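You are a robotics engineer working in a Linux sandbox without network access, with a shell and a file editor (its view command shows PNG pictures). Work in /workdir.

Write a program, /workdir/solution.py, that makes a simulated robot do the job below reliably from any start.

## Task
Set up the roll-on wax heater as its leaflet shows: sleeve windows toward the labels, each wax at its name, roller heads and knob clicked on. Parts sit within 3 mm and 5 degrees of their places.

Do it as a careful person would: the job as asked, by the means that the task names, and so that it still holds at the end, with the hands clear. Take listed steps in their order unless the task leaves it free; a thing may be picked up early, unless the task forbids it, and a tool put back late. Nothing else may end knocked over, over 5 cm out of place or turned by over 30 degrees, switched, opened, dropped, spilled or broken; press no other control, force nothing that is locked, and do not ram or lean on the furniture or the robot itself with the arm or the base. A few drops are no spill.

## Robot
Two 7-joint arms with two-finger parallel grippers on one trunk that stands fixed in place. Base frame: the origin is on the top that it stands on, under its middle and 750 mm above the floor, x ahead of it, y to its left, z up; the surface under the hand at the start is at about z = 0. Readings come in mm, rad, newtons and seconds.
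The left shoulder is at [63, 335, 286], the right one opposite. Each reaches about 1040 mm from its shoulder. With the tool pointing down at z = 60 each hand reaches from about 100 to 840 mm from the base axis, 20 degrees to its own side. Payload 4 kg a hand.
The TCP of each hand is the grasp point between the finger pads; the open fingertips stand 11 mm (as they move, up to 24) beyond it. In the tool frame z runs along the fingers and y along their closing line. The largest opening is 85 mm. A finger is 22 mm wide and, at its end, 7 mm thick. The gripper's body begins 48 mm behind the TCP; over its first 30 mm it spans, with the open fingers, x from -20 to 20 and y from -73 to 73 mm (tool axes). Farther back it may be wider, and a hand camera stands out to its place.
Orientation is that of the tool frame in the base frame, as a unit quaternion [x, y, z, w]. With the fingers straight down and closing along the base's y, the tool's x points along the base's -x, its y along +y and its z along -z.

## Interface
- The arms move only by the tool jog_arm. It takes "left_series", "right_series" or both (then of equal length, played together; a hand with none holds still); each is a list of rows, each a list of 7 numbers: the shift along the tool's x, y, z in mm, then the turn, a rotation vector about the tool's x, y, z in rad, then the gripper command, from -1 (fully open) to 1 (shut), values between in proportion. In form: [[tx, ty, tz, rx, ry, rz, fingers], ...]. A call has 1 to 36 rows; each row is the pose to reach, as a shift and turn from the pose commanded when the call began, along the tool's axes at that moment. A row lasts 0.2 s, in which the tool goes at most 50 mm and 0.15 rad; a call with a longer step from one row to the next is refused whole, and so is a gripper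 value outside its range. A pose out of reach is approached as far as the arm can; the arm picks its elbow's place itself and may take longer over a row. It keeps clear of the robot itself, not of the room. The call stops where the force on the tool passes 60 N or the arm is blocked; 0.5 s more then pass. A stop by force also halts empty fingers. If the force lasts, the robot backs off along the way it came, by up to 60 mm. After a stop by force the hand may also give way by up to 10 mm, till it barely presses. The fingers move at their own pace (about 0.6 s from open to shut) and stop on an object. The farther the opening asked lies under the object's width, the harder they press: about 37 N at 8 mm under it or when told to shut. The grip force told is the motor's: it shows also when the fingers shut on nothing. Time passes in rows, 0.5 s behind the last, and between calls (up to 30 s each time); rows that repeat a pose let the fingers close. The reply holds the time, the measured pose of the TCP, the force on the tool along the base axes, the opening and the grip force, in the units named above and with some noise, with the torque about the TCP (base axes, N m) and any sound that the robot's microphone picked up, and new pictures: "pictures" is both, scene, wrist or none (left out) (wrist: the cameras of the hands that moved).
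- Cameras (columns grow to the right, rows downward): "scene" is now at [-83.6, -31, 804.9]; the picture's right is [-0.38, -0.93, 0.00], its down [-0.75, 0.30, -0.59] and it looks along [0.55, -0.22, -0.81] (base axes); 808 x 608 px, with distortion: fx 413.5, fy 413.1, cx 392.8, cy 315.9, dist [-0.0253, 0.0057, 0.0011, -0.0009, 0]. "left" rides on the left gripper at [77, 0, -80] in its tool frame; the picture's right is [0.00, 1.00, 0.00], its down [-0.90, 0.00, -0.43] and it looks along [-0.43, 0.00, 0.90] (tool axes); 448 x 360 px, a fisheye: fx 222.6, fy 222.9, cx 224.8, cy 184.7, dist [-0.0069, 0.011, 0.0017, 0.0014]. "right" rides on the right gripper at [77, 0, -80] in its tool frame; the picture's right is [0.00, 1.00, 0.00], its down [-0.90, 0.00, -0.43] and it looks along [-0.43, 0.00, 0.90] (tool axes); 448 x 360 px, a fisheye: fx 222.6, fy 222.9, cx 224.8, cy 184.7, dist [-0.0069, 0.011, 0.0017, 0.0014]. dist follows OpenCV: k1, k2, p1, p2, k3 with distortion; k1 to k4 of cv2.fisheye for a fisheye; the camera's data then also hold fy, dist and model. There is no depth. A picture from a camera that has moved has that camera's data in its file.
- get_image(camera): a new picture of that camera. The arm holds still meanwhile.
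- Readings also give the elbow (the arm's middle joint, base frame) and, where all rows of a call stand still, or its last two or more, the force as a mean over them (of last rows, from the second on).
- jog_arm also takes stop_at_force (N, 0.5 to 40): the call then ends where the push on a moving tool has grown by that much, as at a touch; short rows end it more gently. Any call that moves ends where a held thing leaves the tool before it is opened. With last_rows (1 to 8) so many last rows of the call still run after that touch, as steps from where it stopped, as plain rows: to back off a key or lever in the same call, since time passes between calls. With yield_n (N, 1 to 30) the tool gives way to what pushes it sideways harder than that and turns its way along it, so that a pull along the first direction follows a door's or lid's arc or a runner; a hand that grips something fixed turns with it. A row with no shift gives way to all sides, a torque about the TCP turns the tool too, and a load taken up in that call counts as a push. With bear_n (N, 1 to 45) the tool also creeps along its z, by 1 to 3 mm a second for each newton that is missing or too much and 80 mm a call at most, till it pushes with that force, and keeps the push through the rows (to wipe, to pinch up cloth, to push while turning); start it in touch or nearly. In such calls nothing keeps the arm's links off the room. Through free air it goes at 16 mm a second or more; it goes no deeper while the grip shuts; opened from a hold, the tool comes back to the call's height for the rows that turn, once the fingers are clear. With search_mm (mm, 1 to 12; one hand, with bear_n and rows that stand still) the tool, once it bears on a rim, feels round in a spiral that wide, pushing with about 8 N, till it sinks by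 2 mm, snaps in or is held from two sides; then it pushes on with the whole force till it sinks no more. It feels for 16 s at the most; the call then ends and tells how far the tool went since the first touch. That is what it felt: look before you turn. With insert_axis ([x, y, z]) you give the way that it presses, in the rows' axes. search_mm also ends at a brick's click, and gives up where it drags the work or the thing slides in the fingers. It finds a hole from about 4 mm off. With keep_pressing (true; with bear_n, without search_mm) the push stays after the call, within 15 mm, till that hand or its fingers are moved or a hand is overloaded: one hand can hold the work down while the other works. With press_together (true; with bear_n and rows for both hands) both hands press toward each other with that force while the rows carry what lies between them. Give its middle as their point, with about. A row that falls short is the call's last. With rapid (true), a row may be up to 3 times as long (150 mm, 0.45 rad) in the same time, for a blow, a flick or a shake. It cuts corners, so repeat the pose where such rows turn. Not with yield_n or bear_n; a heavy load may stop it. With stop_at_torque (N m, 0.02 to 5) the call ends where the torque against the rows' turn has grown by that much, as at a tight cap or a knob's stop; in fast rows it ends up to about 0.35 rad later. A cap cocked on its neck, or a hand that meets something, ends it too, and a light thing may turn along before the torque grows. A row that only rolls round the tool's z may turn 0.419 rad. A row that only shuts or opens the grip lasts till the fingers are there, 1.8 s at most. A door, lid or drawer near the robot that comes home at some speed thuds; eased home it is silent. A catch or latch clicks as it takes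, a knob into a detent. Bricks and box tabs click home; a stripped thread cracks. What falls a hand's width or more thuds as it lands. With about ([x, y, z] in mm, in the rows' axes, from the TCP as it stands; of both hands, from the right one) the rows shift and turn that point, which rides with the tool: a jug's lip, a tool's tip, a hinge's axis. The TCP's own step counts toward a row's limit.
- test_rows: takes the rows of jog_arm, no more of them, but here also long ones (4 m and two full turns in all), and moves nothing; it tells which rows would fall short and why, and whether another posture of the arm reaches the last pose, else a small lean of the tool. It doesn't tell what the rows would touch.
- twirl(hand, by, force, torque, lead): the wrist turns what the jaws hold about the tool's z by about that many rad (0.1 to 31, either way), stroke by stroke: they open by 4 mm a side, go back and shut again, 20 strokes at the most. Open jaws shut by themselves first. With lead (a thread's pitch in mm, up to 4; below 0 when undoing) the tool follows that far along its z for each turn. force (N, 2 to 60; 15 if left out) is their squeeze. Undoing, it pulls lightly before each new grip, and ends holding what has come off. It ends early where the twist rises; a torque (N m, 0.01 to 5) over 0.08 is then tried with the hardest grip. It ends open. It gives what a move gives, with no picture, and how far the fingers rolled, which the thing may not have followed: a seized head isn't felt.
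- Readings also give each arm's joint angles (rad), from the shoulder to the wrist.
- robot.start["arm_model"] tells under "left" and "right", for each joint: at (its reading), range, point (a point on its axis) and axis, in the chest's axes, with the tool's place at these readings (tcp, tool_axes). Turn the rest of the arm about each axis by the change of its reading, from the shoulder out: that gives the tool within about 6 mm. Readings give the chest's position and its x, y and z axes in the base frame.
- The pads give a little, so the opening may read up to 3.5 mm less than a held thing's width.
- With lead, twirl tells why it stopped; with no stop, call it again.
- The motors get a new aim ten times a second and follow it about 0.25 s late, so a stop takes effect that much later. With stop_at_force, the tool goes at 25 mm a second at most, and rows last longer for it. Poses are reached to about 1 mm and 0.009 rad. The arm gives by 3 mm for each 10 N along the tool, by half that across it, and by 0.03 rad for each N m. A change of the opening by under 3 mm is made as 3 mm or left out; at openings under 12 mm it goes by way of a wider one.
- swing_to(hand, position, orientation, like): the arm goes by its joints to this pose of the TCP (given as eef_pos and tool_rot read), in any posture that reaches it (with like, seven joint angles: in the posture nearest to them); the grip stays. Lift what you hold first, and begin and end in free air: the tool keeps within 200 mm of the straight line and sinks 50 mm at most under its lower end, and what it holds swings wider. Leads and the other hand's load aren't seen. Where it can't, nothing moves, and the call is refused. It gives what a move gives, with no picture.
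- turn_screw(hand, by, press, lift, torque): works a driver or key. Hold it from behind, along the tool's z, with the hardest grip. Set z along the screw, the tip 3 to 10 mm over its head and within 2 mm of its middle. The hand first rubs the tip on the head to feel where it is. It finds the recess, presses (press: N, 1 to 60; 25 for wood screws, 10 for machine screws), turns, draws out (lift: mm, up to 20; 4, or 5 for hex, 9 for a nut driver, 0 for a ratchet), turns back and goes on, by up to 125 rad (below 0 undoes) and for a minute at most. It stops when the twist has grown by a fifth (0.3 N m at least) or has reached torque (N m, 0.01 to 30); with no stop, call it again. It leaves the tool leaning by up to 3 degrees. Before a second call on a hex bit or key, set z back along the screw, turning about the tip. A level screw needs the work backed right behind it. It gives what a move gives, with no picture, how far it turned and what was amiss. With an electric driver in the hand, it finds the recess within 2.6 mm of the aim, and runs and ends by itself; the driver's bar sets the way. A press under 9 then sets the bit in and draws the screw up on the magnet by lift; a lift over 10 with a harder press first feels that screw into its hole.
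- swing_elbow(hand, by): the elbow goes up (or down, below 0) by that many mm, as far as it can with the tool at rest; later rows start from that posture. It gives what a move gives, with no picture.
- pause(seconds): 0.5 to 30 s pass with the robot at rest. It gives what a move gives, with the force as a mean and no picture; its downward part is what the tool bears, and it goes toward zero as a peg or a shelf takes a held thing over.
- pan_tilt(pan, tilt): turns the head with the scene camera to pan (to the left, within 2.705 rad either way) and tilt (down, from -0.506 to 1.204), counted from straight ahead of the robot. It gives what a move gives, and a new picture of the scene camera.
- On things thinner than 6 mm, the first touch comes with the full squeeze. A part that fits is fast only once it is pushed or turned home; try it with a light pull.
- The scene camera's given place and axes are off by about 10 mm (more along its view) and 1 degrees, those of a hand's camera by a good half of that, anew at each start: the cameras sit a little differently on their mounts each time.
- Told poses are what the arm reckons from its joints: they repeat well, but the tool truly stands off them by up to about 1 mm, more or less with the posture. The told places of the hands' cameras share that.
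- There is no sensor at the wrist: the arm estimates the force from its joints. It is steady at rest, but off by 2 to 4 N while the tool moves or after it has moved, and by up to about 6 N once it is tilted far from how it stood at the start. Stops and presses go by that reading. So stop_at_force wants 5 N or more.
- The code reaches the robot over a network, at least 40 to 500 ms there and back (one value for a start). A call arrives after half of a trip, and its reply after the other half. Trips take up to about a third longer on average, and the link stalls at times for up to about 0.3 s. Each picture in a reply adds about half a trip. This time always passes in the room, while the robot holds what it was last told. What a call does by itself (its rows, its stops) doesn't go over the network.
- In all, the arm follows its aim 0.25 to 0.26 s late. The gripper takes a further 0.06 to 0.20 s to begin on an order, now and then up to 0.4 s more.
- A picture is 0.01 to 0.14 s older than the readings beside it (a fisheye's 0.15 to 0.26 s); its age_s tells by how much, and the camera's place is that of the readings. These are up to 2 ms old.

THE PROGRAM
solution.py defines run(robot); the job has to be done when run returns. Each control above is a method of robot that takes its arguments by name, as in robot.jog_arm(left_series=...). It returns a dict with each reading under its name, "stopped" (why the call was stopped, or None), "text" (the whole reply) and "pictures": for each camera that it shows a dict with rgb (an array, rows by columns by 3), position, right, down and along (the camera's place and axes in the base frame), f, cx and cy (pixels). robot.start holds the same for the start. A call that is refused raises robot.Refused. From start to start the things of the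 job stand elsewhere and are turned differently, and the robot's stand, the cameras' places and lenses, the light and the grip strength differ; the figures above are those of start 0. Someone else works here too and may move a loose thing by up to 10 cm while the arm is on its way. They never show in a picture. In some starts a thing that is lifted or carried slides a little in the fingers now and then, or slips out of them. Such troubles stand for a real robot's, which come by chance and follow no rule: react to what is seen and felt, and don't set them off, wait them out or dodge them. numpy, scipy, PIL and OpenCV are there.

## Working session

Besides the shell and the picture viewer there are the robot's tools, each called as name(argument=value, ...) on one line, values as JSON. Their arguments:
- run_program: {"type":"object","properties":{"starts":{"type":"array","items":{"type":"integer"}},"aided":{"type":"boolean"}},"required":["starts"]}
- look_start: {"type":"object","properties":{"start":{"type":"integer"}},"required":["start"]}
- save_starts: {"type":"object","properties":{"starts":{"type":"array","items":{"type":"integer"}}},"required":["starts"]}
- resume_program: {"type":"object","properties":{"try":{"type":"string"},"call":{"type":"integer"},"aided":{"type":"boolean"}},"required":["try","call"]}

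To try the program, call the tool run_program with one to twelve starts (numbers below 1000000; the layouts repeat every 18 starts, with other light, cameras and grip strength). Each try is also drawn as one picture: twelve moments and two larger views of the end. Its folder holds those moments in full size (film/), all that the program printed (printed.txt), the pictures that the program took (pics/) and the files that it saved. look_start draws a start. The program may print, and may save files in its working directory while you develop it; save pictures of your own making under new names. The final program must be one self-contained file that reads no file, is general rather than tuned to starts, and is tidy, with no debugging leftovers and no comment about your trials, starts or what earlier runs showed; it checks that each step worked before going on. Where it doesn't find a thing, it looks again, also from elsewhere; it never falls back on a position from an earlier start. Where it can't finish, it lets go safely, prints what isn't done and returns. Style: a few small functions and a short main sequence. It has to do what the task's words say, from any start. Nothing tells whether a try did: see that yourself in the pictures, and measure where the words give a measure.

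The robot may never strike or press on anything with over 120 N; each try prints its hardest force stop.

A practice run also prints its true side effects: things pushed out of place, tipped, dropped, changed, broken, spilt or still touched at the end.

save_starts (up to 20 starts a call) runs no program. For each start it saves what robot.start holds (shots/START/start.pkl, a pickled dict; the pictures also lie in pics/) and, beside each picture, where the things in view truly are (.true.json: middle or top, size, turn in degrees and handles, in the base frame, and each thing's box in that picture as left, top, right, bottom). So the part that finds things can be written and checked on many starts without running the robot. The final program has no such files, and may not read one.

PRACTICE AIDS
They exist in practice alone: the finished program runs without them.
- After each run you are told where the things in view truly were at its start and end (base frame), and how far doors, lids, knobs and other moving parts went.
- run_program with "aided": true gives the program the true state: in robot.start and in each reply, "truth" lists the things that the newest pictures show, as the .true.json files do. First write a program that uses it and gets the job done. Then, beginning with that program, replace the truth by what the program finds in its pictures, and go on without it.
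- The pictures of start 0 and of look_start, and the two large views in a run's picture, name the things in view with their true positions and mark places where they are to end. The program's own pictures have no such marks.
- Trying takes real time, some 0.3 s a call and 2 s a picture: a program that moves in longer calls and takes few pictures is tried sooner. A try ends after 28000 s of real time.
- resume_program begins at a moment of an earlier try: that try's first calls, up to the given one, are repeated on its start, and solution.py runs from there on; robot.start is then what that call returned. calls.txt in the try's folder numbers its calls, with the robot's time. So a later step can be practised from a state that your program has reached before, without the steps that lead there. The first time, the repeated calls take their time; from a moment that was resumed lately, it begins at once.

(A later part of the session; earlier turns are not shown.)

```bash
cd /workdir && cat src/d_arm.py
```

```text
# ---------------------------------------------------------------- arms

DOWN = pose(turn=PI * Y)
EYE = np.array([77., 0, -80])           # the hand camera in the tool frame
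GAZE = np.array([-.34, 0, .94])         # the middle of its picture's part that the fingers leave free
OPEN = 85.
TRUNK = np.array([*(pose(turn=k * PI / 8 * Z) @ block((-r, r), (-.2 * r, .2 * r), (0, top))
                    for k in range(8) for r, top in ((48, 52), (36, 100))),
                  block((-112, 73), (-28, 28), (96, 126)),
                  pose((-12, 0, 110), -.17 * Y) @ block((-26, 26), (-22, 22), (0, 760)),
                  block((10, 110), (280, 380), (0, 340)), block((10, 110), (-380, -280), (0, 340))])


def fingertip(gap):
    """How far the fingertips stand beyond the TCP at this opening."""
    return np.sqrt(57 ** 2 - (gap / 2 - 5) ** 2) - 31.9


def hand_blocks(gap, tip):
    """The fingers, the gripper's body, the camera and the wrist, in the tool frame."""
    fingers = [block((-x, x), (side * gap / 2, side * (gap / 2 + y)), (tip - z0, tip - z1)) for side in (1, -1)
               for x, y, z0, z1 in ((11, 8, 0, 14), (11, 14, 14, 38), (15, 31, 42, 60), (20, 20, 40, 75))]
    return np.array(fingers + [block((-20, 20), (-70, 70), (-100, -48)), block((-40, 40), (-45, 45), (-170, -70)),
                               block((30, 96), (-25, 25), (-130, -72)), block((0, 92), (-48, 48), (-200, -130)),
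                               block((-48, 48), (-48, 48), (-355, -170))])


def sweep(A, B, long_way=False):
    """Poses from A to B in steps that fit one row each; the roll goes the short or the long way round."""
    ends = []
    for T in (A, B):
        lean = unit(np.cross(-Z, T[:3, 2])) * np.arccos(np.clip(-T[2, 2], -1, 1))
        level = pose(turn=-lean) @ T
        ends.append(np.r_[T[:3, 3], lean, np.arctan2(-level[1, 0], -level[0, 0])])
    change = ends[1] - ends[0]
    change[6] = (change[6] + PI) % (2 * PI) - PI
    change[6] -= long_way * np.copysign(2 * PI, change[6])
    count = int(max(norm(change[:3]) / 30, norm(change[3:]) / .1)) + 1
    steps = ends[0] + np.arange(1, count + 1)[:, None] / count * change
    return pose(steps[:, :3], steps[:, 3:6]) @ pose(turn=steps[:, 6:] * Z) @ DOWN


class Arm:
    """One arm: its last readings, what it can reach, and its moves."""

    def __init__(self, robot, side):
        self.robot, self.side = robot, side
        self.sign = 1 if side == "left" else -1
        self.shoulder = np.array([60., 330 * self.sign, 286])
        self.mount = np.eye(4)          # from the told place of the hand camera to its true one
        self.calibrated = self.parked = self.stuck = self.clicked = False
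        self.snags = NOTHING            # blocks at the places where it got stuck
        self.asked_gap = OPEN
        self.load = None                # the thing in the fingers
        self.grip = None                # its pose in the tool frame
        self.read(robot.start)

    def read(self, reply):
        self.reply = reply
        self.pose = pose(reply[self.side + "_eef_pos"], Rotation.from_quat(reply[self.side + "_tool_rot"]).as_rotvec())
        self.gap = reply[self.side + "_finger_gap"]
        if self.load:
            self.load.pose = self.pose @ self.grip
        return reply

    def posture(self, T):
        """With the elbow up: the wrist's and elbow's places, and the wrist's bend and roll."""
        wrist = T[..., :3, 3] - 309.5 * T[..., :3, 2]
        reach = norm(wrist - self.shoulder, axis=-1, keepdims=True)
        out = (wrist - self.shoulder) / reach
        along = np.clip((421 ** 2 - 314.5 ** 2 + reach ** 2) / (2 * reach), -421, 421)
        elbow = self.shoulder + out * along + unit(Z - out * out[..., 2:]) * np.sqrt(421 ** 2 - along ** 2)
        x, y, z = (dot(unit(wrist - elbow), T[..., :3, axis]) for axis in range(3))
        return wrist, elbow, np.arccos(np.clip(z, -1, 1)), np.arctan2(y, x)

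    def strain(self, T):
        """How near a pose lies to the limits of the arm: 0 well within them, 1 at the first."""
        wrist, elbow, bend, roll = self.posture(T)
        out, tool, upper = wrist - self.shoulder, T[..., :3, 3] - self.shoulder, unit(elbow - self.shoulder)
        off_upper_arm = norm(tool - upper * dot(tool, upper).clip(0)[..., None], axis=-1)
        return np.max([(norm(out, axis=-1) - 645) / 80, (345 - norm(out, axis=-1)) / 85,
                       (260 - norm(out[..., :2], axis=-1)) / 90, (abs(np.arctan2(out[..., 1], out[..., 0])) - 2.2) / .5,
                       (200 - off_upper_arm) / 90, (.6 - bend) / .4, (bend - 1.55) / .4, (abs(roll) - 1.9) / .8, 0 * roll], 0)

    def aloft(self, T, height):
        """The pose lifted to this height, and drawn in as far as the arm's length asks for that."""
        T = raised(T, max(height - T[2, 3], 0))
        out = self.posture(T)[0] - self.shoulder
        excess = norm(out[:2]) - np.sqrt(max(712 ** 2 - out[2] ** 2, 0))
        return pose(-max(excess, 0) * unit(out * (1, 1, 0))) @ T

    def blocks(self, T, hand):
        """The hand's blocks and the two long links, at each of these poses."""
        wrist, elbow, _, _ = self.posture(T)
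        side = unit(np.cross(Z, wrist - self.shoulder))
        links = [frame((b - a) / 2, 48 * side, 48 * unit(np.cross(b - a, side)), (a + b) / 2)
                 for a, b in ((elbow, wrist), (.55 * self.shoulder + .45 * elbow, elbow))]
        return np.concatenate([T[:, None] @ hand, np.stack(links, 1)], 1)

    def jog(self, path, gap=None, **options):
        """One call through these poses; returns why it was stopped, or None."""
        self.asked_gap = self.asked_gap if gap is None else gap
        rows = [[*row, 1 - 2 * self.asked_gap / OPEN] for row in between(self.pose, np.array(path)).tolist()]
        self.parked = False
        reply = self.read(self.robot.jog_arm(**{self.side + "_series": rows}, **options))
        heard = str(reply.get("heard"))
        self.clicked = (self.clicked or "snap" in heard or "click" in heard) and "pop" not in heard
        if self.load and (self.gap < self.asked_gap + 2.5 or "left the tool" in str(reply["stopped"])):
            part, self.load, part.score = self.load, None, 0
            raise Trouble(f"the {part.kind} slipped out of the fingers")
        return reply["stopped"]

    def follow(self, path, gap=None):
        """Goes along a path through free air and comes to rest."""
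        path = [*path, path[-1], path[-1]]
        for first in range(0, len(path), 30):
            stretch = path[first:first + 30]
            stopped = self.jog(stretch, gap)
            miss = between(self.pose, stretch[-1])
            if stopped or norm(miss[:3]) > 15 or norm(miss[3:]) > .045 and first + 30 < len(path):
                self.stuck, self.snags = True, np.array([*self.snags[-2:], self.pose @ block(*[(-10, 10)] * 3)])
                raise Trouble(f"the {self.side} arm stopped on its way: {stopped or 'it fell short'}")
            self.raise_elbow()
        if norm(self.pose[:3, 3] - path[-1][:3, 3]) > 2:
            self.jog(sweep(self.pose, path[-1]))

    def feel(self, goal, force, step=4.):
        """Goes straight toward a pose till something resists with this force; tells whether it did."""
        way = between(self.pose, goal)
        count = min(int(max(norm(way[:3]) / step, norm(way[3:]) / .05)) + 1, 36)
        change = np.arange(1, count + 1)[:, None] / count * way
        if self.jog(self.pose @ pose(change[:, :3], change[:, 3:]), stop_at_force=force):
            return True
        if norm(goal[:3, 3] - self.pose[:3, 3]) > 2.5:
            self.jog([self.pose @ inv(goal) @ self.pose])               # takes back the push that is left
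        return False

    def raise_elbow(self):
        sag = self.posture(self.pose)[1] - self.reply[self.side + "_elbow"]
        if norm(sag) > 70 and sag[2] > 5:
            self.read(self.robot.swing_elbow(hand=self.side, by=float(sag[2])))

    def look(self):
        return View(self.robot.get_image(camera=self.side)["pictures"][self.side], self)

    def park(self):
        """Lifts the hand clear and swings it aside, elbow up."""
        if self.parked:
            return
        self.jog(sweep(self.pose, self.aloft(self.pose, 400))[:36], None if self.load else OPEN)
        aside = pose(self.shoulder + (300, 200 * self.sign, 130), (self.sign * .6 + PI) * Z) @ DOWN
        self.read(self.robot.swing_to(
            hand=self.side, position=aside[:3, 3].tolist(), like=[-.6, .1, 0, 1.6, 0, 1.4, 0],
            orientation=Rotation.from_matrix(aside[:3, :3]).as_quat().tolist()))
        self.parked = True

    def untwist(self):
        """Starts afresh from the side if it got stuck, or if the upper arm has rolled over toward its limits."""
        if self.stuck or abs(self.reply[self.side + "_joint angles"][2]) > 1.5:
            self.stuck = False
            self.park()
```

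```bash
cd /workdir && cat src/e_bench.py
```

```text
# ---------------------------------------------------------------- the bench: what lies where, and ways through it

def slab(height):
    return block((-2000, 2000), (-2000, 2000), (-200, height))[None]


def solids(things):
    return np.concatenate([NOTHING, *(thing.blocks for thing in things)])


def room(arm, poses, hand, fixed):
    """How far the arm stays from the fixed blocks at each pose; far below zero where it cannot get there."""
    gaps, reached = np.full(len(poses), -999.), arm.strain(poses) < 1
    if reached.any():
        gaps[reached] = clearance(arm.blocks(poses[reached], hand), fixed)
    return gaps


class Bench:
    """What is known of the things on the table, and the moves and looks that keep clear of them."""

    def __init__(self, robot):
        self.robot = robot
        self.arms = [Arm(robot, side) for side in ("left", "right")]    # the one nearer the dock comes first
        self.dock = self.board = self.leaflet = None
        self.loose, self.seated, self.failed_holds = [], [], []
        self.headroom = 280             # hands travel above this, for what has not been seen
        self.random = np.random.default_rng(0)

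    def things(self, *but):
        return [thing for thing in (self.dock, self.leaflet, *self.seated, *self.loose) if thing and thing not in but]

    def blockers(self, *but):
        """What may hide a thing from a camera."""
        return np.concatenate([TRUNK, grown(solids(thing for thing in self.things(*but) if thing.score), -1)])

    def obstacles(self, arm, *but):
        other = self.arms[arm is self.arms[0]]
        resting_arm = other.blocks(other.pose[None], hand_blocks(OPEN, 24))[0] if other.parked else NOTHING
        return np.concatenate([TRUNK, resting_arm, arm.snags, solids(self.things(arm.load, *but))])

    def ground(self, point):
        """The height of the board or the table under a point."""
        return BOARD_TOP * (abs(place(inv(self.board.pose), point)) < self.board.shape.size / 2)[:2].all()

    def route(self, arm, goal, gap):
        """A free path to the goal: up, across (by a detour if need be) and down; None if there is none."""
        hand = hand_blocks(max(gap, arm.gap), fingertip(min(gap, arm.gap)))
        hand = np.concatenate([hand, arm.grip @ arm.load.shape.blocks]) if arm.load else hand
        fixed = np.concatenate([self.obstacles(arm), slab(0)])
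        above = np.concatenate([fixed, slab(self.headroom - 12)])

        def way_out(T, height):
            margin = min(room(arm, T[None], hand, fixed)[0] - 2, 10)
            for step in (0 * X, -70 * T[:3, 2], *(60 * np.array([np.cos(a), np.sin(a), .3]) for a in np.arange(8) * PI / 4)):
                aside = pose(step) @ T
                path = np.concatenate([[T], sweep(T, aside)[:99 * step.any()], sweep(aside, arm.aloft(aside, height))])
                if room(arm, path[-1:], hand, above)[0] > 12 and room(arm, path, hand, fixed).min() > margin:
                    return path
            return None

        detours = [arm.shoulder + r * np.array([np.cos(a), np.sin(a), 0]) for r in (300, 420, 540)
                   for a in np.arange(-5, 6) * .4]
        options = []
        for height in range(140, 460, 30):
            up, down = way_out(arm.pose, height), way_out(goal, height)
            for long_way in (False, True) if up is not None and down is not None else ():
                across, rows = sweep(up[-1], down[-1], long_way), len(up) + len(down) + height / 30
                options.append((rows + len(across), up, across, None, down))
                for spot in detours:
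                    via = across[len(across) // 2].copy()
                    via[:2, 3] = spot[:2]
                    length = (norm(via - up[-1]) + norm(down[-1] - via)) / 30
                    options.append((rows + max(length, len(across)) + 4, up, across, via, down))
        for _, up, across, via, down in sorted(options, key=lambda option: option[0]):
            if via is not None:
                across = np.concatenate([sweep(up[-1], via), sweep(via, down[-1])])
            if room(arm, across, hand, above).min() > 12:
                return np.concatenate([up[1:], up[-1:], across, down[::-1]])
        return None

    def go(self, arm, goal, gap=None):
        for get_ready in (arm.untwist, arm.park):
            get_ready()
            path = self.route(arm, goal, arm.gap if gap is None else gap)
            if path is not None:
                return arm.follow(path, gap)
        self.failed_holds.append(goal)
        raise Trouble(f"the {arm.side} arm finds no free way")

    def view(self, arm, target, distance, direction=-Z, *but):
        """Looks at a point from about this distance and direction; None where the arm cannot get to do that."""
        arm.untwist()
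        leans = [0 * X] + [a * np.array([np.cos(b), np.sin(b), 0]) for a in (.2, .4, .6) for b in np.arange(8) * PI / 4]
        turns = (pose(turn=leans)[:, None] @ pose(turn=np.arange(24)[:, None] * PI / 12 * Z) @ DOWN).reshape(-1, 4, 4)
        farther = np.array([1, 1.12, 1.25, 1.45, 1.8])
        poses = np.concatenate([pose(target) @ turns @ pose(-EYE - k * distance * GAZE) for k in farther])
        cost = (3 * norm(poses[:, :3, :3] @ GAZE - unit(direction), axis=1) + np.arccos(-poses[:, 2, 2].clip(-1, 1))
                + .12 * abs(arm.posture(poses)[3] - arm.posture(arm.pose)[3]) + np.repeat(2.5 * farther, len(turns)))
        poses = poses[np.argsort(cost + arm.strain(poses) ** 2)]
        poses = poses[(arm.strain(poses) < .85) & (poses[:, 2, 3] > self.headroom + 10)][:900]
        poses = poses[~crossed_by(poses[:, :3] @ np.r_[EYE, 1], target, self.blockers(*but)).any(0)]
        fixed = np.concatenate([self.obstacles(arm), slab(self.headroom - 15)])
        for goal in poses[room(arm, poses, hand_blocks(OPEN, fingertip(OPEN)), fixed) > 15][:6]:
            path = self.route(arm, goal, arm.gap if arm.load else OPEN)
            if path is not None:
                arm.follow(path, None if arm.load else OPEN)
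                return arm.look()
        return None

    def views(self, arm, target, distance, heading, count, *but, slant=.6):
        """Looks at a point from so many sides, the first time toward the heading."""
        directions = (place(pose(turn=2 * PI * k / count * Z), unit(heading * (1, 1, 0))) for k in range(count))
        views = [self.view(arm, target, distance, slant * direction - Z, *but) for direction in directions]
        return [view for view in views if view]

    def scene(self, target):
        """The head camera's view of a point."""
        out = target - self.robot.start["pictures"]["scene"]["position"]
        reply = self.robot.pan_tilt(pan=float(np.arctan2(out[1], out[0])),
                                    tilt=float(np.clip(np.arctan2(-out[2], norm(out[:2])), .5, 1.2)))
        return View(reply["pictures"]["scene"])

    def use(self, arm):
        """Gets the other arm out of the way, and this one's camera calibrated."""
        self.arms[arm is self.arms[0]].park()
        if not arm.calibrated:
            views = self.views(arm, self.dock.middle, 330, self.dock.pose[:3, 0], 3, self.dock, slant=.4)
            calibrate(arm, self.dock, views, self.blockers(self.dock))
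            calibrate(arm, self.dock, views + self.close_views_of_dock(arm), self.blockers(self.dock))
            arm.calibrated = True
        return arm

    def close_views_of_dock(self, arm):
        T = self.dock.pose
        views = [self.view(arm, place(T, np.array([x, 0, 30])), 200, T[:3, :3] @ direction, self.dock)
                 for x, direction in ((-60, (.4, 0, -1)), (0, (0, .5, -1)), (60, (-.4, 0, -1)), (0, (0, -.3, -1)))]
        return [view for view in views if view]


# ---------------------------------------------------------------- finding things

SURE, LIKELY = .55, .45                 # scores from which a part counts as seen, and as worth a closer look
LOOKALIKES = [("head", "cover"), WAXES]


def find_large(kind, views, middle, radius, blockers, least):
    """The dock or the board as the views show it; None where they do not."""
    shape, found = SHAPES[kind], []
    doubt, reaches = (20, 20, 8 if kind == "dock" else 1, .01, .01, .2), (8, 6, 5, 4, 3, 2, 2, 2)
    for T in Plan(views, middle, radius, blockers).peaks(shape, raised(np.eye(4), BOARD_TOP * (kind == "dock")), 5):
        T, support = fit(shape, T, views, blockers, doubt, reaches)
        if kind == "dock":              # judged view by view, for the camera may not be calibrated yet
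            support = np.concatenate([fit(shape, T, [view], blockers, doubt, reaches)[1] for view in views])
        found.append(Thing(kind, T, views, score(support)))
    return max((thing for thing in found if thing.score > least), key=lambda thing: thing.score, default=None)


def find_dock(bench):
    """Finds the dock with the head camera, then with the nearer hand, whose camera is calibrated on it."""
    for heading in (0, -.9, .9, -.45, .45, -1.7, 1.7):
        for arm in bench.arms:
            arm.park()
        ahead = 450 * np.array([np.cos(heading), np.sin(heading), 0])
        dock = bench.dock = find_large("dock", [bench.scene(ahead)], ahead, 700, NOTHING, .55)
        if dock:
            bench.arms.sort(key=lambda arm: norm(arm.shoulder - dock.middle))
            views = bench.views(bench.arms[0], dock.middle, 370, dock.pose[:3, :3] @ (1, heading, 0), 3, dock, slant=.36)
            bench.dock = find_large("dock", views, dock.middle, 200, TRUNK, .6)
        if bench.dock:
            return calibrate(bench.arms[0], bench.dock, views, TRUNK)
    raise Trouble("the dock is not to be seen")


def survey(bench, arm, shift=(0, 0), height=380):
    """Views from above, all round the dock."""
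    ring = [(220, 160), (440, 160), (440, -160), (220, -160), (0, -160), (-220, -160), (-440, -160), (-440, 160), (-220, 160)]
    views = [bench.view(arm, place(bench.dock.pose, np.r_[np.add(spot, shift), 60]), height - 60) for spot in ring]
    return [view for view in views if view]


def adopt(bench, found, least):
    """Adds the parts that show well enough and take up no room that something else has."""
    for thing in found:
        body, core = (grown(thing.blocks[None, :1], -by) for by in (6, 99))
        free = min(clearance(body, bench.blockers(bench.leaflet))[0], clearance(core, bench.blockers())[0]) > 0
        if free and thing.score > least and thing.middle[2] > 0:
            bench.loose.append(thing)


def missing(bench):
    """The kinds of the parts that have not been seen for sure, one entry for each part."""
    sure = [thing.kind for thing in bench.seated + bench.loose if thing.score > SURE]
    return [kind for kind in PARTS for _ in range((1 if kind in ("knob", *WAXES) else 3) - sure.count(kind))]


def take_stock(bench):
    """Finds the dock, the leaflet, the board and the loose parts."""
    find_dock(bench)
    arm, dock = bench.arms[0], bench.dock
    views = dock.views + survey(bench, arm)
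    where = Plan(views[:3], dock.middle, 600, TRUNK).leaflet()
    if where is None:
        where = Plan(views + [bench.scene(dock.middle)], dock.middle, 700, TRUNK).leaflet()
    if where is None:
        raise Trouble("the leaflet is not to be seen, so the hands cannot be kept clear of it")
    bench.leaflet, bench.headroom = Thing("leaflet", where, score=1.), 125
    calibrate(arm, dock, views + bench.close_views_of_dock(arm), bench.blockers(dock))
    arm.calibrated = True
    bench.board = (find_large("board", views, dock.middle, 300, bench.blockers(), .35)
                   or find_large("board", survey(bench, arm, (60, 0), 300), dock.middle, 300, bench.blockers(), .2))
    if not bench.board:
        raise Trouble("the board is not to be seen")
    plan = Plan(views, dock.middle, 620, bench.blockers())
    adopt(bench, locate(plan, missing(bench), RESTS, 4), LIKELY)


def search_from_head(bench, step, least):
    """Looks for a step's part with the head camera, whose place is set right by the dock."""
    dock = bench.dock
    for arm in bench.arms:
        arm.park()
    for x in (-200, 200):
        view = bench.scene(place(dock.pose, x * X))
        seen, _ = fit(dock.shape, dock.pose, [view], bench.blockers(dock), (20, 20, 20, .02, .02, .02), (12, 9, 7, 5, 3, 2, 2))
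        view.told = dock.pose @ inv(seen) @ view.told
        adopt(bench, locate(Plan([view], dock.middle, 700, bench.blockers()), [step.kind] * 3, RESTS, 4), least)


def search_on_heater(bench, step, least):
    """Looks whether a step's part has fallen into its seat, or onto the dock or what stands in it."""
    heater = [bench.dock, *bench.seated]
    views = bench.views(bench.use(bench.arms[0]), bench.dock.middle + 60 * Z, 280, bench.dock.pose[:3, 1], 4, *heater, slant=.4)
    if not views:
        return
    part = settle(Thing(step.kind, step.goal), views, bench.blockers())
    if part.score > SURE and norm(part.middle - place(step.goal, part.shape.middle)) < step.depth + 10:
        part.holders = step.holders
        return bench.loose.append(part)
    plan = Plan(views, bench.dock.middle, 200, bench.blockers())
    for top in {round(place(thing.pose, thing.shape.points)[:, 2].max() / 6) * 6 for thing in heater}:
        adopt(bench, locate(plan, [step.kind], RESTS, top), least)


def search_all_round(bench, step, least):
    """Looks for a step's part with a hand camera, from other places than before."""
    views = survey(bench, bench.use(bench.arms[0]), bench.random.uniform(-90, 90, 2), 300)
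    adopt(bench, locate(Plan(views, bench.dock.middle, 700, bench.blockers()), [step.kind] * 3, RESTS, 4), least)


def inspect(bench, part, least):
    """Looks at a part from close by; where it is not as thought, finds out what lies around there.

    Gives the part as it now lies, or None.
    """
    arm = bench.use(bench.arms[0])
    lost, spot = not part.score, part.middle
    if lost:
        bench.loose.remove(part)
        spot = spot * (1, 1, 0) + 30 * Z
        views = bench.views(arm, spot, 280, arm.shoulder - spot, 3, bench.dock, *bench.seated, slant=.4)
    else:
        side = part.pose[:3, 1 if abs(part.pose[2, 1]) < .7 else 0]
        views = bench.views(arm, spot, 180, side * np.sign(side @ (spot - arm.pose[:3, 3]) + 1e-6), 2, part)
        bench.loose.remove(part)
        if views and settle(part, views, bench.blockers()).score > least:
            rivals = [settle(Thing(kind, part.pose), views, bench.blockers())
                      for group in LOOKALIKES if part.kind in group for kind in group if kind != part.kind]
            best = max([part, *rivals], key=lambda thing: thing.score)
            lay_flat(best, bench.ground(best.middle), bench.blockers())
            bench.loose.append(best)
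            return best if best is part else None
        views += bench.views(arm, spot, 280, np.cross(Z, side), 2, slant=.4)
    if views:
        for near in [thing for thing in bench.loose if norm((thing.middle - spot)[:2]) < 200]:
            if settle(near, best_views(views, near, bench.blockers(near)) or near.views, bench.blockers(near)).score < LIKELY:
                bench.loose.remove(near)
        plan = Plan(views, spot, 230, bench.blockers())
        kinds = list(dict.fromkeys([part.kind, *missing(bench)]))
        adopt(bench, locate(plan, kinds, RESTS, 4), least - .05)
    return None
```

```bash
cd /workdir && cat src/f_plan.py
```

```text
# ---------------------------------------------------------------- choosing how to hold and carry a part

HOLDS = {"knob": ((10,), (6, 3, 0)),    # where on a part's axis the fingers aim, and how far their tips go past that
         "sleeve": ((72, 82, 44, 16, 6), (10, 4, -2, -8, -14)),
         **{wax: ((91, 70, 51, 30, 12), (10, 4, -2, -8, -14)) for wax in WAXES},
         "head": ((6,), (4.3, 2, 0, -2, -4)),
         "cover": ((12,), (7, 4, 1, -2))}
BACK_OFF = 50                           # a hand comes to a part, and leaves it, along its fingers from this far
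HOVER = 45                              # a part is brought this high over its place before it is looked at
Move = namedtuple("Move", "cost arm skew grip width opening end release seats")


@cache
def grips(kind):
    """All ways to hold a part: the tool's poses in its frame, the widths held, and a cost for poor holds."""
    shape, (anchors, depths) = SHAPES[kind], HOLDS[kind]
    yaws = np.arange(0, 2 * PI, PI / 12 if kind == "knob" else PI / 2)
    yaw, pitch, anchor, depth = np.array(list(product(yaws, np.arange(24) * PI / 12, anchors, depths))).T
    widths = np.where(abs(np.cos(yaw)) > .5, *shape.size[1::-1]).round() if kind != "knob" else 0 * yaw + 30
    tips = pose(anchor[:, None] * Z, yaw[:, None] * Z) @ pose(turn=pitch[:, None] * Y) @ DOWN @ pose(depth[:, None] * Z)
    pad = np.array([(x, 0, -z, 1) for x in np.arange(-10, 11, 2) for z in np.arange(1, 36, 2)]).T
    area = 4 * (abs(inv(shape.blocks[0]) @ tips @ pad)[:, :3].max(1) < 1).sum(1)
    palm = clearance(tips[:, None] @ block((-20, 20), (-40, 40), (-120, -48)), shape.blocks)
    good = (area > 80) & (palm > 0)
    cost = 1 - np.minimum(area / 450, 1) + .02 * (depths[0] - depth) + .4 * (widths > shape.size[1] + 1)
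    return (tips @ pose(-fingertip(widths)[:, None] * Z))[good], widths[good], cost[good]


def skewed(part, skew):
    """The pose of a part after the closing fingers have turned it on the spot by this angle."""
    return pose(part.middle, skew * Z) @ pose(-part.middle) @ part.pose


def access(bench, arm, part, poses, widths, holders=(), skew=0.):
    """What it costs to open and shut the fingers on a part at each pose, and how wide they may open there."""
    spans = widths * np.cos(skew) + (part.shape.size[:2].sum() - widths) * abs(np.sin(skew))
    cost, opening = np.full(len(poses), np.inf), spans + 8
    fixed = bench.obstacles(arm, part, *holders)
    floor = np.concatenate([slab(0), solids([*holders, bench.board])])
    ways = [poses @ pose(-back * Z) for back in (0, BACK_OFF / 2, BACK_OFF)]
    strain = np.max([arm.strain(way) for way in (*ways, raised(poses, HOVER))], 0)
    possible = (poses[:, 2, 2] < -.45) & (abs(poses[:, 2, 1]) < .65) & (strain < .93) & (opening < OPEN)
    for (width, span), spare in product(set(zip(widths, spans)), (9, 20)):
        which, gap = np.flatnonzero(possible & (widths == width)), min(span + spare, OPEN)
        hand = hand_blocks(gap, fingertip(width))
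        which = which[room(arm, poses[which], np.concatenate([hand, hand_blocks(width, fingertip(width))[:8]]), floor) > 1.4]
        gaps = np.min([room(arm, way[which], hand, fixed) for way in ways], 0)
        new = np.where(gaps > 2, .5 * (spare < 20) + 12 / gaps.clip(1) ** 1.5, np.inf)
        opening[which] = np.where(new < cost[which], gap, opening[which])
        cost[which] = np.minimum(new, cost[which])
    return cost + 1.5 * np.arccos(-poses[:, 2, 2].clip(-1, 1)) ** 2 + strain ** 2 + 6 * abs(skew), opening


def cloth_under(part, poses, widths):
    """For each pose, how much of the place for the open fingertips shows the colour of the towel."""
    tips = np.array([(x, side, 25, 1) for x in (-12, 12) for side in (-1, 1)], float)
    points = np.einsum("nij,nkj->nki", poses[:, :3], tips * np.c_[0 * widths + 1, widths / 2 + 12, np.ones((len(widths), 2))][:, None])
    shown = [cv2.remap(view.colours[COLOURS.index("teal")], np.float32(view.project(points)), None, cv2.INTER_NEAREST)
             for view in part.views]
    return np.min(shown, 0).mean(1) / 255


def failed_before(bench, poses):
    """For each pose, how often taking or seating a part has failed with the tool much like that."""
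    return sum((abs(poses[:, :3, 1] @ T[:3, 1]) > .9) & (poses[:, :3, 2] @ T[:3, 2] > .95)
               & (norm(np.cross(poses[:, :3, 3] - T[:3, 3], T[:3, 2]), axis=1) < 20) for T in bench.failed_holds)


def resting_places(bench, part, turns):
    """Poses in which the part could be set down on free parts of the board, turned in these ways."""
    board, shape = bench.board.pose, part.shape
    spots = np.array([(x, y, BOARD_TOP) for x in range(-340, 341, 20) for y in range(-60, 61, 15)])
    level = raised(board, -board[2, 3])
    others = np.concatenate([TRUNK, solids(bench.things(part))])
    free = clearance((level @ pose(spots))[:, None] @ block((-1, 1), (-1, 1), (2, 110)), others, 110)
    worth = free - .25 * abs(norm((place(level, spots) - bench.arms[0].shoulder)[:, :2], axis=1) - 450)
    poses = []
    for turn, yaw in product(turns, np.arange(12) * PI / 6):
        rest = pose(turn=yaw * Z) @ resting(shape, turn, 0)
        spread = abs((rest @ shape.blocks[0])[:2, :3]).sum(1)
        left = np.where((free > 30) & (abs(spots[:, :2]) + spread < bench.board.shape.size[:2] / 2 - 10).all(1), worth, -np.inf)
        for _ in range(6):
            if np.isfinite(left).any():
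                spot = spots[left.argmax()]
                poses.append(level @ pose(spot) @ rest)
                left[norm(spots - spot, axis=1) < 70] = -np.inf
    poses = np.reshape(poses, (-1, 4, 4))
    return poses[clearance(poses[:, None] @ shape.blocks, others) > 12]


def moves(bench, arm, part, where, skew, ends, step):
    """The ways for an arm to take a part from where it lies to each of the ends; with a step, into its seat."""
    holds, widths, cost = grips(part.kind)
    chosen = (holds[:, 2, 2] < (-.95 if step else 1)) & (widths < (part.shape.size[1] + 1 if skew else OPEN))
    holds, widths, cost = holds[chosen], widths[chosen], cost[chosen]
    taking, openings = access(bench, arm, part, where @ holds, widths, part.holders, skew)
    cost = cost + taking + 1.5 * failed_before(bench, where @ holds)
    if where is part.pose and part.views:
        cost += 4 * cloth_under(part, where @ holds, widths)
    if step:
        cost += 8 * (1 + holds[:, 2, 2])
    end, hold = (index.ravel() for index in np.meshgrid(np.arange(len(ends)), np.argsort(cost)[:np.isfinite(cost).sum()]))
    poses = ends[end] @ holds[hold]
    rough = cost[hold] + 1.5 * np.arccos(-poses[:, 2, 2].clip(-1, 1)) ** 2 + arm.strain(poses) ** 2
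    rough[(poses[:, 2, 2] > -.45) | (arm.strain(poses) > .93)] = np.inf
    best = np.argsort(rough)[:min(np.isfinite(rough).sum(), 4000)]
    end, hold, poses = end[best], hold[best], poses[best]
    leaving, releases = access(bench, arm, part, poses, widths[hold], step.holders if step else ())
    if step:
        leaving += np.where(arm.strain(raised(poses, step.depth + HOVER)) > .93, np.inf, 1.5 * failed_before(bench, poses))
    total, found = cost[hold] + leaving, {}
    for i in np.argsort(total)[:np.isfinite(total).sum()]:
        found.setdefault(end[i], Move(total[i], arm, skew, holds[hold[i]], widths[hold[i]], openings[hold[i]],
                                      ends[end[i]], releases[i], bool(step)))
    return list(found.values())


def plan_move(bench, arms, part, where, step, stops, skew=0.):
    """The first of the moves that take a part to its seat with so many stops to set it down; None if there are none."""
    if stops:
        turns = RESTS[:1] if stops == 1 else [*RESTS, -PI / 2 * X, -PI / 2 * Y]
        ends = resting_places(bench, part, turns)
    else:
        ends = step.goal @ pose(turn=step.turns[:, None] * Z)
    options = [move for arm in arms for move in moves(bench, arm, part, where, skew, ends, None if stops else step)]
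    options.sort(key=lambda move: move.cost)
    if not stops:
        return next(iter(options), None)
    scored = []
    for move in options[::len(options) // 40 + 1][:40 // stops]:
        onward = plan_move(bench, arms, part, move.end, step, stops - 1)
        if onward:
            scored.append(move._replace(cost=move.cost + onward.cost))
        if len(scored) > 3:
            break
    return min(scored, key=lambda move: move.cost, default=None)


def choose_move(bench, part, step):
    """A move that brings a part on its way: with few stops, with ease, and with the nearer arm if it can."""
    skews = (.2, -.2, .35, -.35, .5, -.5) if abs(part.pose[2, 2]) > .99 and not part.holders else ()
    ways = [(1, 0, 0), (1, 1, 0), (1, 2, 0), *((1, 1, skew) for skew in skews), (2, 0, 0), (2, 1, 0), (2, 2, 0), (2, 3, 0)]
    best = None
    for count, stops, skew in ways:
        if best and best.cost < 4 + 3 * stops + 8 * (count - 1) + 6 * abs(skew):
            continue
        move = plan_move(bench, bench.arms[:count], part, skewed(part, skew) if skew else part.pose, step, stops, skew)
        if move:
            move = move._replace(cost=move.cost + stops + 3 * (count - 1))
            best = min(best or move, move, key=lambda option: option.cost)
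    return best
```

```bash
cd /workdir && cat src/g_job.py
```

```text
# ---------------------------------------------------------------- taking and putting

def move_with_dock(bench, where):
    shift = where @ inv(bench.dock.pose)
    for thing in (bench.dock, *bench.seated):
        thing.pose = shift @ thing.pose


def track_dock(bench, arm, views):
    """Keeps the dock and what sits in it where the views show them; if it has gone from there, finds it anew."""
    dock, blockers = bench.dock, bench.blockers(bench.dock)
    T, support = fit(dock.shape, dock.pose, views, blockers, (3, 3, .1, .0005, .0005, .02))
    trace("dock", n=len(support), score=score(support), off=between(dock.pose, T))
    if len(support) < 40 or score(support) > .35:
        return move_with_dock(bench, T)
    views = bench.views(arm, dock.middle, 350, dock.pose[:3, 0], 3, dock, *bench.seated, slant=.36)
    found = find_large("dock", views, dock.middle, 300, bench.blockers(dock, *bench.seated), .45)
    if found:
        move_with_dock(bench, found.pose)
    raise Trouble("the dock is not where it was")


def see_load(bench, arm, view):
    """Finds from a picture how the part sits in the fingers, for it may have slid down or swung."""
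    part, blockers = arm.load, bench.blockers(arm.load)
    downward = arm.pose @ pose(turn=np.arctan2(-arm.pose[2, 0], -arm.pose[2, 2]) * Y)

    def refit(x, z, turn):
        start = downward @ pose((x, 0, z), turn * Y) @ inv(downward) @ part.pose
        return fit(part.shape, start, [view], blockers, (5, .3, 5, .005, .15, .005), (9, 6, 4, 3, 2, 2, 1.5), arm.pose)

    def worth(fitted):
        slide = between(arm.pose, fitted[0] @ inv(arm.grip))
        return merit(fitted) - .2 * norm(slide[:3]) - 12 * norm(slide[3:])

    kept = fit(part.shape, part.pose, [view], blockers, (.8, .3, .8, .005, .012, .005), (3, 2, 2, 1.5), arm.pose)
    slides = product((0, -6, 6), range(-7, 36, 7), (0, -.2, .2, -.45, .45)) if score(kept[1]) < .6 else [(0, 0, 0)]
    slid = max((refit(*slide) for slide in slides), key=worth)
    T, support = slid if score(slid[1]) > max(score(kept[1]) + .06, .45) and worth(slid) > merit(kept) + 2 else kept
    trace("load", n=len(support), kept=score(kept[1]), slid=score(slid[1]), off=between(arm.pose, T @ inv(arm.grip)))
    if score(support) > .3:
        part.pose, arm.grip = T, inv(arm.pose) @ T


def aim(bench, arm, end, holders=()):
    """The tool's pose that puts the held part at the pose end, if the hand still has room there."""
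    goal = end @ inv(arm.grip)
    shut, opened = (hand_blocks(arm.gap + spare, fingertip(arm.gap)) for spare in (0, 8))
    if (room(arm, goal[None], opened, bench.obstacles(arm, *holders))[0] < 1
            or room(arm, goal[None], shut, solids([*holders, bench.board]))[0] < -2):
        raise Trouble(f"the {arm.load.kind} has slid so that the hand has no room to put it in its place")
    return goal


def back_off(arm, gap):
    """Opens the fingers so wide and draws them back."""
    arm.load = None
    arm.jog([arm.pose], gap)
    arm.follow(sweep(arm.pose, arm.pose @ pose(-BACK_OFF * Z)))


def give_up_grip(bench, arm, goal, opening, why):
    bench.failed_holds.append(goal)
    back_off(arm, opening)
    raise Trouble(why)


def pick(bench, arm, part, move):
    """Takes a part, after a last look that it is still there."""
    bench.go(arm, skewed(part, move.skew) @ move.grip @ pose(-BACK_OFF * Z), move.opening)
    T, support = fit(part.shape, part.pose, [arm.look()], bench.blockers(part), (1.5, 1.5, .5, .01, .01, .04))
    trace("pick", n=len(support), score=score(support), off=between(part.pose, T))
    if score(support) < .6 * part.score:
        part.score = 0
        raise Trouble(f"the {part.kind} is not where it was")
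    part.pose = T
    goal = skewed(part, move.skew) @ move.grip
    arm.follow(sweep(arm.pose, goal @ pose(-(BACK_OFF - 10) * Z)))
    if arm.feel(goal, 9) and norm(arm.pose[:3, 3] - goal[:3, 3]) > 2.5:
        give_up_grip(bench, arm, goal, move.opening, f"the fingers met something on their way to the {part.kind}")
    arm.jog([arm.pose], move.width - 8)
    trace("shut", gap=arm.gap, off=between(goal, arm.pose))
    if not -4 < arm.gap - move.width < 2.5 + 35 * abs(move.skew):
        give_up_grip(bench, arm, goal, move.opening, f"the fingers shut to {arm.gap:.0f} mm, which is not the {part.kind}")
    arm.load, arm.grip = part, inv(move.grip)
    lift = 25 + min(1.5 * part.shape.size[2], 70) * bool(part.holders)
    part.holders = []
    arm.follow(sweep(arm.pose, raised(arm.pose, lift)))


def set_down(bench, arm, end, release):
    """Sets the held part down so that it lies as in the pose end."""
    part = arm.load
    bench.go(arm, raised(end, HOVER) @ inv(arm.grip))
    see_load(bench, arm, arm.look())
    goal = aim(bench, arm, end)
    arm.follow(sweep(arm.pose, raised(goal, HOVER)))
    touched = arm.feel(raised(goal, 8), 9) or arm.feel(raised(goal, -40), 6, 1.5)
    trace("down", touched=touched, off=between(goal, arm.pose))
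    if not touched:
        raise Trouble(f"nothing bears the {part.kind} where it was to be set down")
    part.views = []
    back_off(arm, release)


def put_aside(bench, arm):
    """Sets whatever the hand holds down on a free place, lying as nearly as may be as it does now."""
    part = arm.load
    turns = [Rotation.align_vectors(Z * np.sign(part.pose[2, axis] + 1e-6), np.eye(3)[axis])[0].as_rotvec()
             for axis in np.argsort(-abs(part.pose[2, :3]))[:2]]
    for lift in (0, 5, 12):
        ends = raised(resting_places(bench, part, turns), lift)
        cost, releases = access(bench, arm, part, ends @ inv(arm.grip), np.full(len(ends), arm.gap))
        if np.isfinite(cost).any():
            best = np.argmin(cost + bench.random.random(len(cost)))
            return set_down(bench, arm, ends[best], releases[best])
    raise Trouble(f"there is no free place for the {part.kind}")


# ---------------------------------------------------------------- the steps of the leaflet

class Step:
    """One part to be seated at an offset in its holder, which is the dock or the part of an earlier step.

    Over its seat it meets the holder's rim at the height depth, and is caught in it below the height caught.
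    """

    def __init__(self, name, kind, holder, offset, depth, caught, clicks=False):
        self.name, self.kind, self.holder, self.offset = name, kind, holder, offset
        self.depth, self.caught, self.clicks = depth, caught, clicks
        self.turns = np.arange(0, 2 * PI, {"knob": PI / 6, "sleeve": 2 * PI}.get(kind, PI))    # that change nothing
        self.part, self.clicked, self.tries = None, False, 0

    @property
    def holders(self):
        """What lies under the part, from the dock up."""
        return [*self.holder.holders, self.holder.part] if isinstance(self.holder, Step) else [self.holder]

    @property
    def goal(self):
        return self.holders[-1].pose @ pose(self.offset)

    def nearest(self, T):
        """Of the poses that count as seated, the one nearest to T."""
        return min(self.goal @ pose(turn=self.turns[:, None] * Z), key=lambda goal: norm(between(goal, T)[3:]))

    def height(self, T):
        return T[2, 3] - self.goal[2, 3]

    def holds(self, T, height=3):
        """Whether a part that is seen at T sits in this seat, or at most so much over it; a click counts for much."""
        rim = pose(self.depth * Z)
        off = between(self.nearest(T) @ rim, T @ rim) / (2 if self.clicked else 1)
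        return norm(off[:2]) < 4 and -3 < off[2] < height and norm(off[3:5]) < .09 and (abs(off[5]) < .09 or self.kind == "knob")


def read_labels(dock):
    """The waxes in the order of the pockets, told by the colours of their labels."""
    def suits(x, wax):
        points = place(dock.pose, np.array([(x + dx, dy, 36.) for dx in range(-24, 25, 4) for dy in (-35, -19)]))
        return sum(cv2.remap(view.colours[COLOURS.index(wax)], np.float32(view.project(points[None])), None,
                             cv2.INTER_NEAREST).mean() for view in dock.views)

    return max(permutations(WAXES), key=lambda order: sum(map(suits, POCKETS, order)))


def leaflet_steps(dock):
    order = read_labels(dock)
    knob = Step("knob", "knob", dock, (128, 4, 36), 11, 4, clicks=True)
    sleeves = [Step(f"{wax} sleeve", "sleeve", dock, (x, 8, 16), 20, 10) for wax, x in zip(order, POCKETS)]
    waxes = [Step(f"{wax} cartridge", wax, sleeve, (0, 0, 10), 78, 58) for wax, sleeve in zip(order, sleeves)]
    heads = [Step(f"{wax.kind} roller head", "head", wax, (0, 0, 102), 8, 7, clicks=True) for wax in waxes]
    covers = [Step(f"{wax} cover", "cover", head, (0, 0, 12), 17, 4) for wax, head in zip(order, heads)]
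    return [knob, *sleeves, *waxes, *heads, *covers]


def see_holder(bench, arm, holder, view):
    """Where a holder shows in a picture; its edges lie close together, so the fit starts from several places."""
    blockers, doubt = bench.blockers(holder), (1.2, 1.2, .05, .0005, .0005, .015)
    fits = [fit(holder.shape, holder.pose @ pose(shift), [view], blockers, doubt, (2.5, 2, 1.5, 1.5))
            for shift in product((0, -3, 3), (0, -3, 3), [0])]
    T, support = max(fits, key=lambda fitted: score(fitted[1]) + .06 * (fitted is fits[0]))
    trace("holder", n=len(support), first=score(fits[0][1]), score=score(support), off=between(holder.pose, T))
    if len(support) > 20 and score(support) < .3:
        track_dock(bench, arm, [view])
        raise Trouble(f"the {holder.kind} does not show where it was")
    return T


def line_up(bench, arm, step):
    """Looks at the held part and its holder; gives the tool's pose that seats the part."""
    view, holder = arm.look(), step.holders[-1]
    see_load(bench, arm, view)
    seen = see_holder(bench, arm, holder, view)
    return aim(bench, arm, seen @ inv(holder.pose) @ step.nearest(arm.load.pose), step.holders)


def press(arm, stages):
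    """Presses straight down, stage by stage (force, step) till a click is heard, and then once more."""
    for force, step in stages:
        arm.feel(raised(arm.pose, -12 - force / 1.5), force, step)
        trace("press", force=force, z=arm.pose[2, 3], clicked=arm.clicked)
        if arm.clicked:
            arm.feel(raised(arm.pose, -25), 22, 1.5)
            return


def insert(bench, arm, step, attempt):
    """Lowers the held part into its holder, feeling for the opening if it meets the rim; tells whether it went in."""
    def over():
        return arm.pose[2, 3] - goal[2, 3]

    beside = place(pose(turn=2.5 * attempt * Z), 1.4 * X) * (attempt > 0)     # later attempts aim a little to the side
    for height in (14, 5):
        goal = pose(beside) @ line_up(bench, arm, step)
        if arm.feel(raised(goal, step.depth + height), 9):
            trace("early", over=over())
            arm.grip = inv(arm.pose) @ raised(arm.load.pose, step.depth - step.height(arm.load.pose))   # it hangs lower
            return False
        arm.follow([raised(goal, step.depth + height)])
    arm.clicked = False
    arm.feel(raised(goal, -8), 8, 2 if step.depth < 30 else 3)
    trace("touch", over=over(), off=between(goal, arm.pose))
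    if over() > step.caught + (1 if attempt % 2 else 2.5):
        arm.jog([arm.pose], bear_n=15, search_mm=3 + attempt // 2, insert_axis=(-arm.pose[2, :3]).tolist())
        trace("spiral", over=over(), off=between(goal, arm.pose), why=str(arm.reply["stopped"])[29:80])
    if step.clicks and over() < step.caught + 2.5:
        press(arm, ((26, 1.3), (40, 1.3)))
    elif not step.clicks and 2 < over() < step.depth - 8:
        arm.feel(raised(arm.pose, -over() - 12), 15, 3)
    see_load(bench, arm, arm.look())
    trace("in", over=step.height(arm.load.pose), clicked=arm.clicked)
    return step.clicks and arm.clicked or step.height(arm.load.pose) < step.caught


def seat(bench, arm, step, move):
    """Brings the held part over its holder, puts it in and lets go."""
    part = arm.load
    bench.go(arm, raised(move.end, step.depth + HOVER) @ inv(arm.grip))
    for attempt in range(6):
        if insert(bench, arm, step, attempt):
            part.pose, part.holders = raised(step.nearest(part.pose), step.height(part.pose)), step.holders
            back_off(arm, move.release)
            step.clicked = step.clicks and arm.clicked
            return
        arm.follow(sweep(arm.pose, raised(arm.pose, max(step.depth + 30 - step.height(part.pose), 20))))
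    bench.failed_holds.append(move.end @ move.grip)
    raise Trouble(f"the {step.name} does not go in")


def press_on_top(bench, arm, step, part):
    """Pushes a part home with the fingertips: shut ones, or on a sleeve one on each wall."""
    gap, top = 26 * (part.kind == "sleeve"), part.shape.points[:, 2].max()
    goals = step.nearest(part.pose) @ pose((top + fingertip(gap)) * Z, [0 * Z, PI * Z]) @ DOWN
    free = room(arm, goals, hand_blocks(gap, fingertip(gap)), bench.obstacles(arm, part, *step.holders))
    goal = goals[np.argmin(arm.strain(goals) + (free < 5))]
    above = raised(goal, max(step.height(part.pose), 0) + 30)
    bench.go(arm, above, gap)
    arm.clicked = False
    arm.feel(raised(goal, -5), 8 if step.clicks else 20, 3)
    trace("top", over=arm.pose[2, 3] - goal[2, 3])
    if step.clicks:
        press(arm, ((30, 1.3), (40, 1.3), (40, 4)))
    arm.follow(sweep(arm.pose, raised(above, 20)))
    step.clicked = step.clicks and arm.clicked


def sits(bench, arm, step, part):
    """Looks whether a part sits as it should, from the labels' side and in doubt from more; notes how it lies."""
    views, height = [arm.look()], step.height(part.pose)
    for direction in ((0, .7, -1), (.6, .2, -1), (-.6, .2, -1)):
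        seated = step.nearest(part.pose)
        view = bench.view(arm, place(seated, part.shape.middle), 190, bench.dock.pose[:3, :3] @ direction, part, *step.holders)
        views += [view] if view else []
        track_dock(bench, arm, views)
        blockers, starts = bench.blockers(part), raised(step.nearest(part.pose), np.array([0, height]))
        part.pose, support = max((fit(part.shape, T, views, blockers, (3, 3, 4, .05, .05, .1)) for T in starts), key=merit)
        part.score = score(support) if part.kind != "sleeve" else settle(part, views, blockers).score
        trace("check", score=part.score, off=between(step.nearest(part.pose), part.pose))
        if part.score > .35 and step.holds(part.pose):
            part.pose = step.nearest(part.pose)
            return True
    part.score *= part.score > .35
    return False


def find_part(bench, step):
    """The loose part for a step that is easiest to take, freshly seen from close by."""
    def ease(part):
        move = plan_move(bench, bench.arms[:1], part, part.pose, step, 0)
        return (move.cost if move else 20) + 10 * (part.score < SURE) - 50 * (part.holders == step.holders)

    searches = [search_from_head, search_all_round, search_on_heater, search_all_round]
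    for looks in range(14):
        lost = [part for part in bench.loose if not part.score]
        known = [part for part in bench.loose if part.kind == step.kind]
        if lost or known:
            part = inspect(bench, lost[0] if lost else min(known, key=ease), max(SURE - .015 * looks, LIKELY))
            trace("inspect", kind=step.kind, lost=bool(lost), found=part and (part.score, part.pose))
            if part:
                return part
        elif searches:
            searches.pop(0)(bench, step, LIKELY - .03 * (3 - len(searches)))
            trace("search", kind=step.kind, left=len(searches), things=[(t.kind, t.score, t.pose) for t in bench.loose if t.kind == step.kind])
    raise Trouble(f"no {step.kind} is to be seen")


def try_step(bench, step):
    """Brings a part one move nearer to its seat; once it is there, sees that it sits right."""
    for arm in bench.arms:
        if arm.load:
            put_aside(bench, arm)
    part, arm = find_part(bench, step), bench.arms[0]
    if not step.holds(part.pose, step.caught + 2):
        move = choose_move(bench, part, step)
        if not move:
            raise Trouble(f"the hands have no way to take the {part.kind}")
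        trace("move", name=step.name, side=move.arm.side, cost=move.cost, seats=move.seats, skew=move.skew, grip=move.grip, end=move.end, part=part.pose)
        arm, step.clicked = bench.use(move.arm), False
        pick(bench, arm, part, move)
        if not move.seats:
            return set_down(bench, arm, move.end, min(move.release - move.width + arm.gap, OPEN))
        seat(bench, arm, step, move)
    if not step.clicked and (step.clicks or step.height(part.pose) > 3):
        press_on_top(bench, arm, step, part)
    if not sits(bench, arm, step, part):
        raise Trouble(f"the {step.name} does not show in its seat as it should")
    if step.clicks and not step.clicked:
        print(f"No click was heard from the {step.name}, but it sits at its depth.")
    step.part, part.holders, arm.snags = part, step.holders, NOTHING
    bench.loose.remove(part)
    bench.seated.append(part)


def look_over(bench, step):
    """Looks again at a part that was seated, and takes its step up again if it has come out."""
    for arm in bench.arms:
        if arm.load:
            put_aside(bench, arm)
    part = step.part
    if not sits(bench, bench.use(bench.arms[0]), step, part):
        step.part = None
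        bench.seated.remove(part)
        bench.loose.append(part)
        raise Trouble("it no longer sits in its place")


def clear_hand(bench, arm):
    if arm.load:
        put_aside(bench, arm)
    arm.park()


def tried(name, action, bench, *arguments):
    """Tells whether an action went without trouble, and prints the trouble if not."""
    try:
        action(bench, *arguments)
    except (Trouble, bench.robot.Refused) as trouble:
        print(f"{name}: {trouble}")
        return False
    return True


def work_through(bench, steps):
    """Works on the first step that is not done, till all are or that one has been tried too often."""
    while (step := next((step for step in steps if not step.part), None)) and step.tries < 15:
        step.tries += 1
        if not tried(step.name, try_step, bench, step) and isinstance(step.holder, Step):
            tried(step.holder.name, look_over, bench, step.holder)


def run(robot):
    bench, steps = Bench(robot), []
    if any(tried("first look", take_stock, bench) for _ in range(3)):
        trace("stock", things=[(t.kind, t.score, t.pose) for t in bench.things() + [bench.board] if t], mount=bench.arms[0].mount)
        steps = leaflet_steps(bench.dock)
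        work_through(bench, steps)
        for step in steps:
            if step.part and step.kind in ("knob", "cover"):
                tried(step.name, look_over, bench, step)
        work_through(bench, steps)
    for arm in bench.arms:
        any(tried(f"{arm.side} hand", clear_hand, bench, arm) for _ in range(3))
    undone = [step.name for step in steps if not step.part] if steps else ["everything"]
    print("Not done: " + ", ".join(undone) if undone else "The heater is set up.")
```

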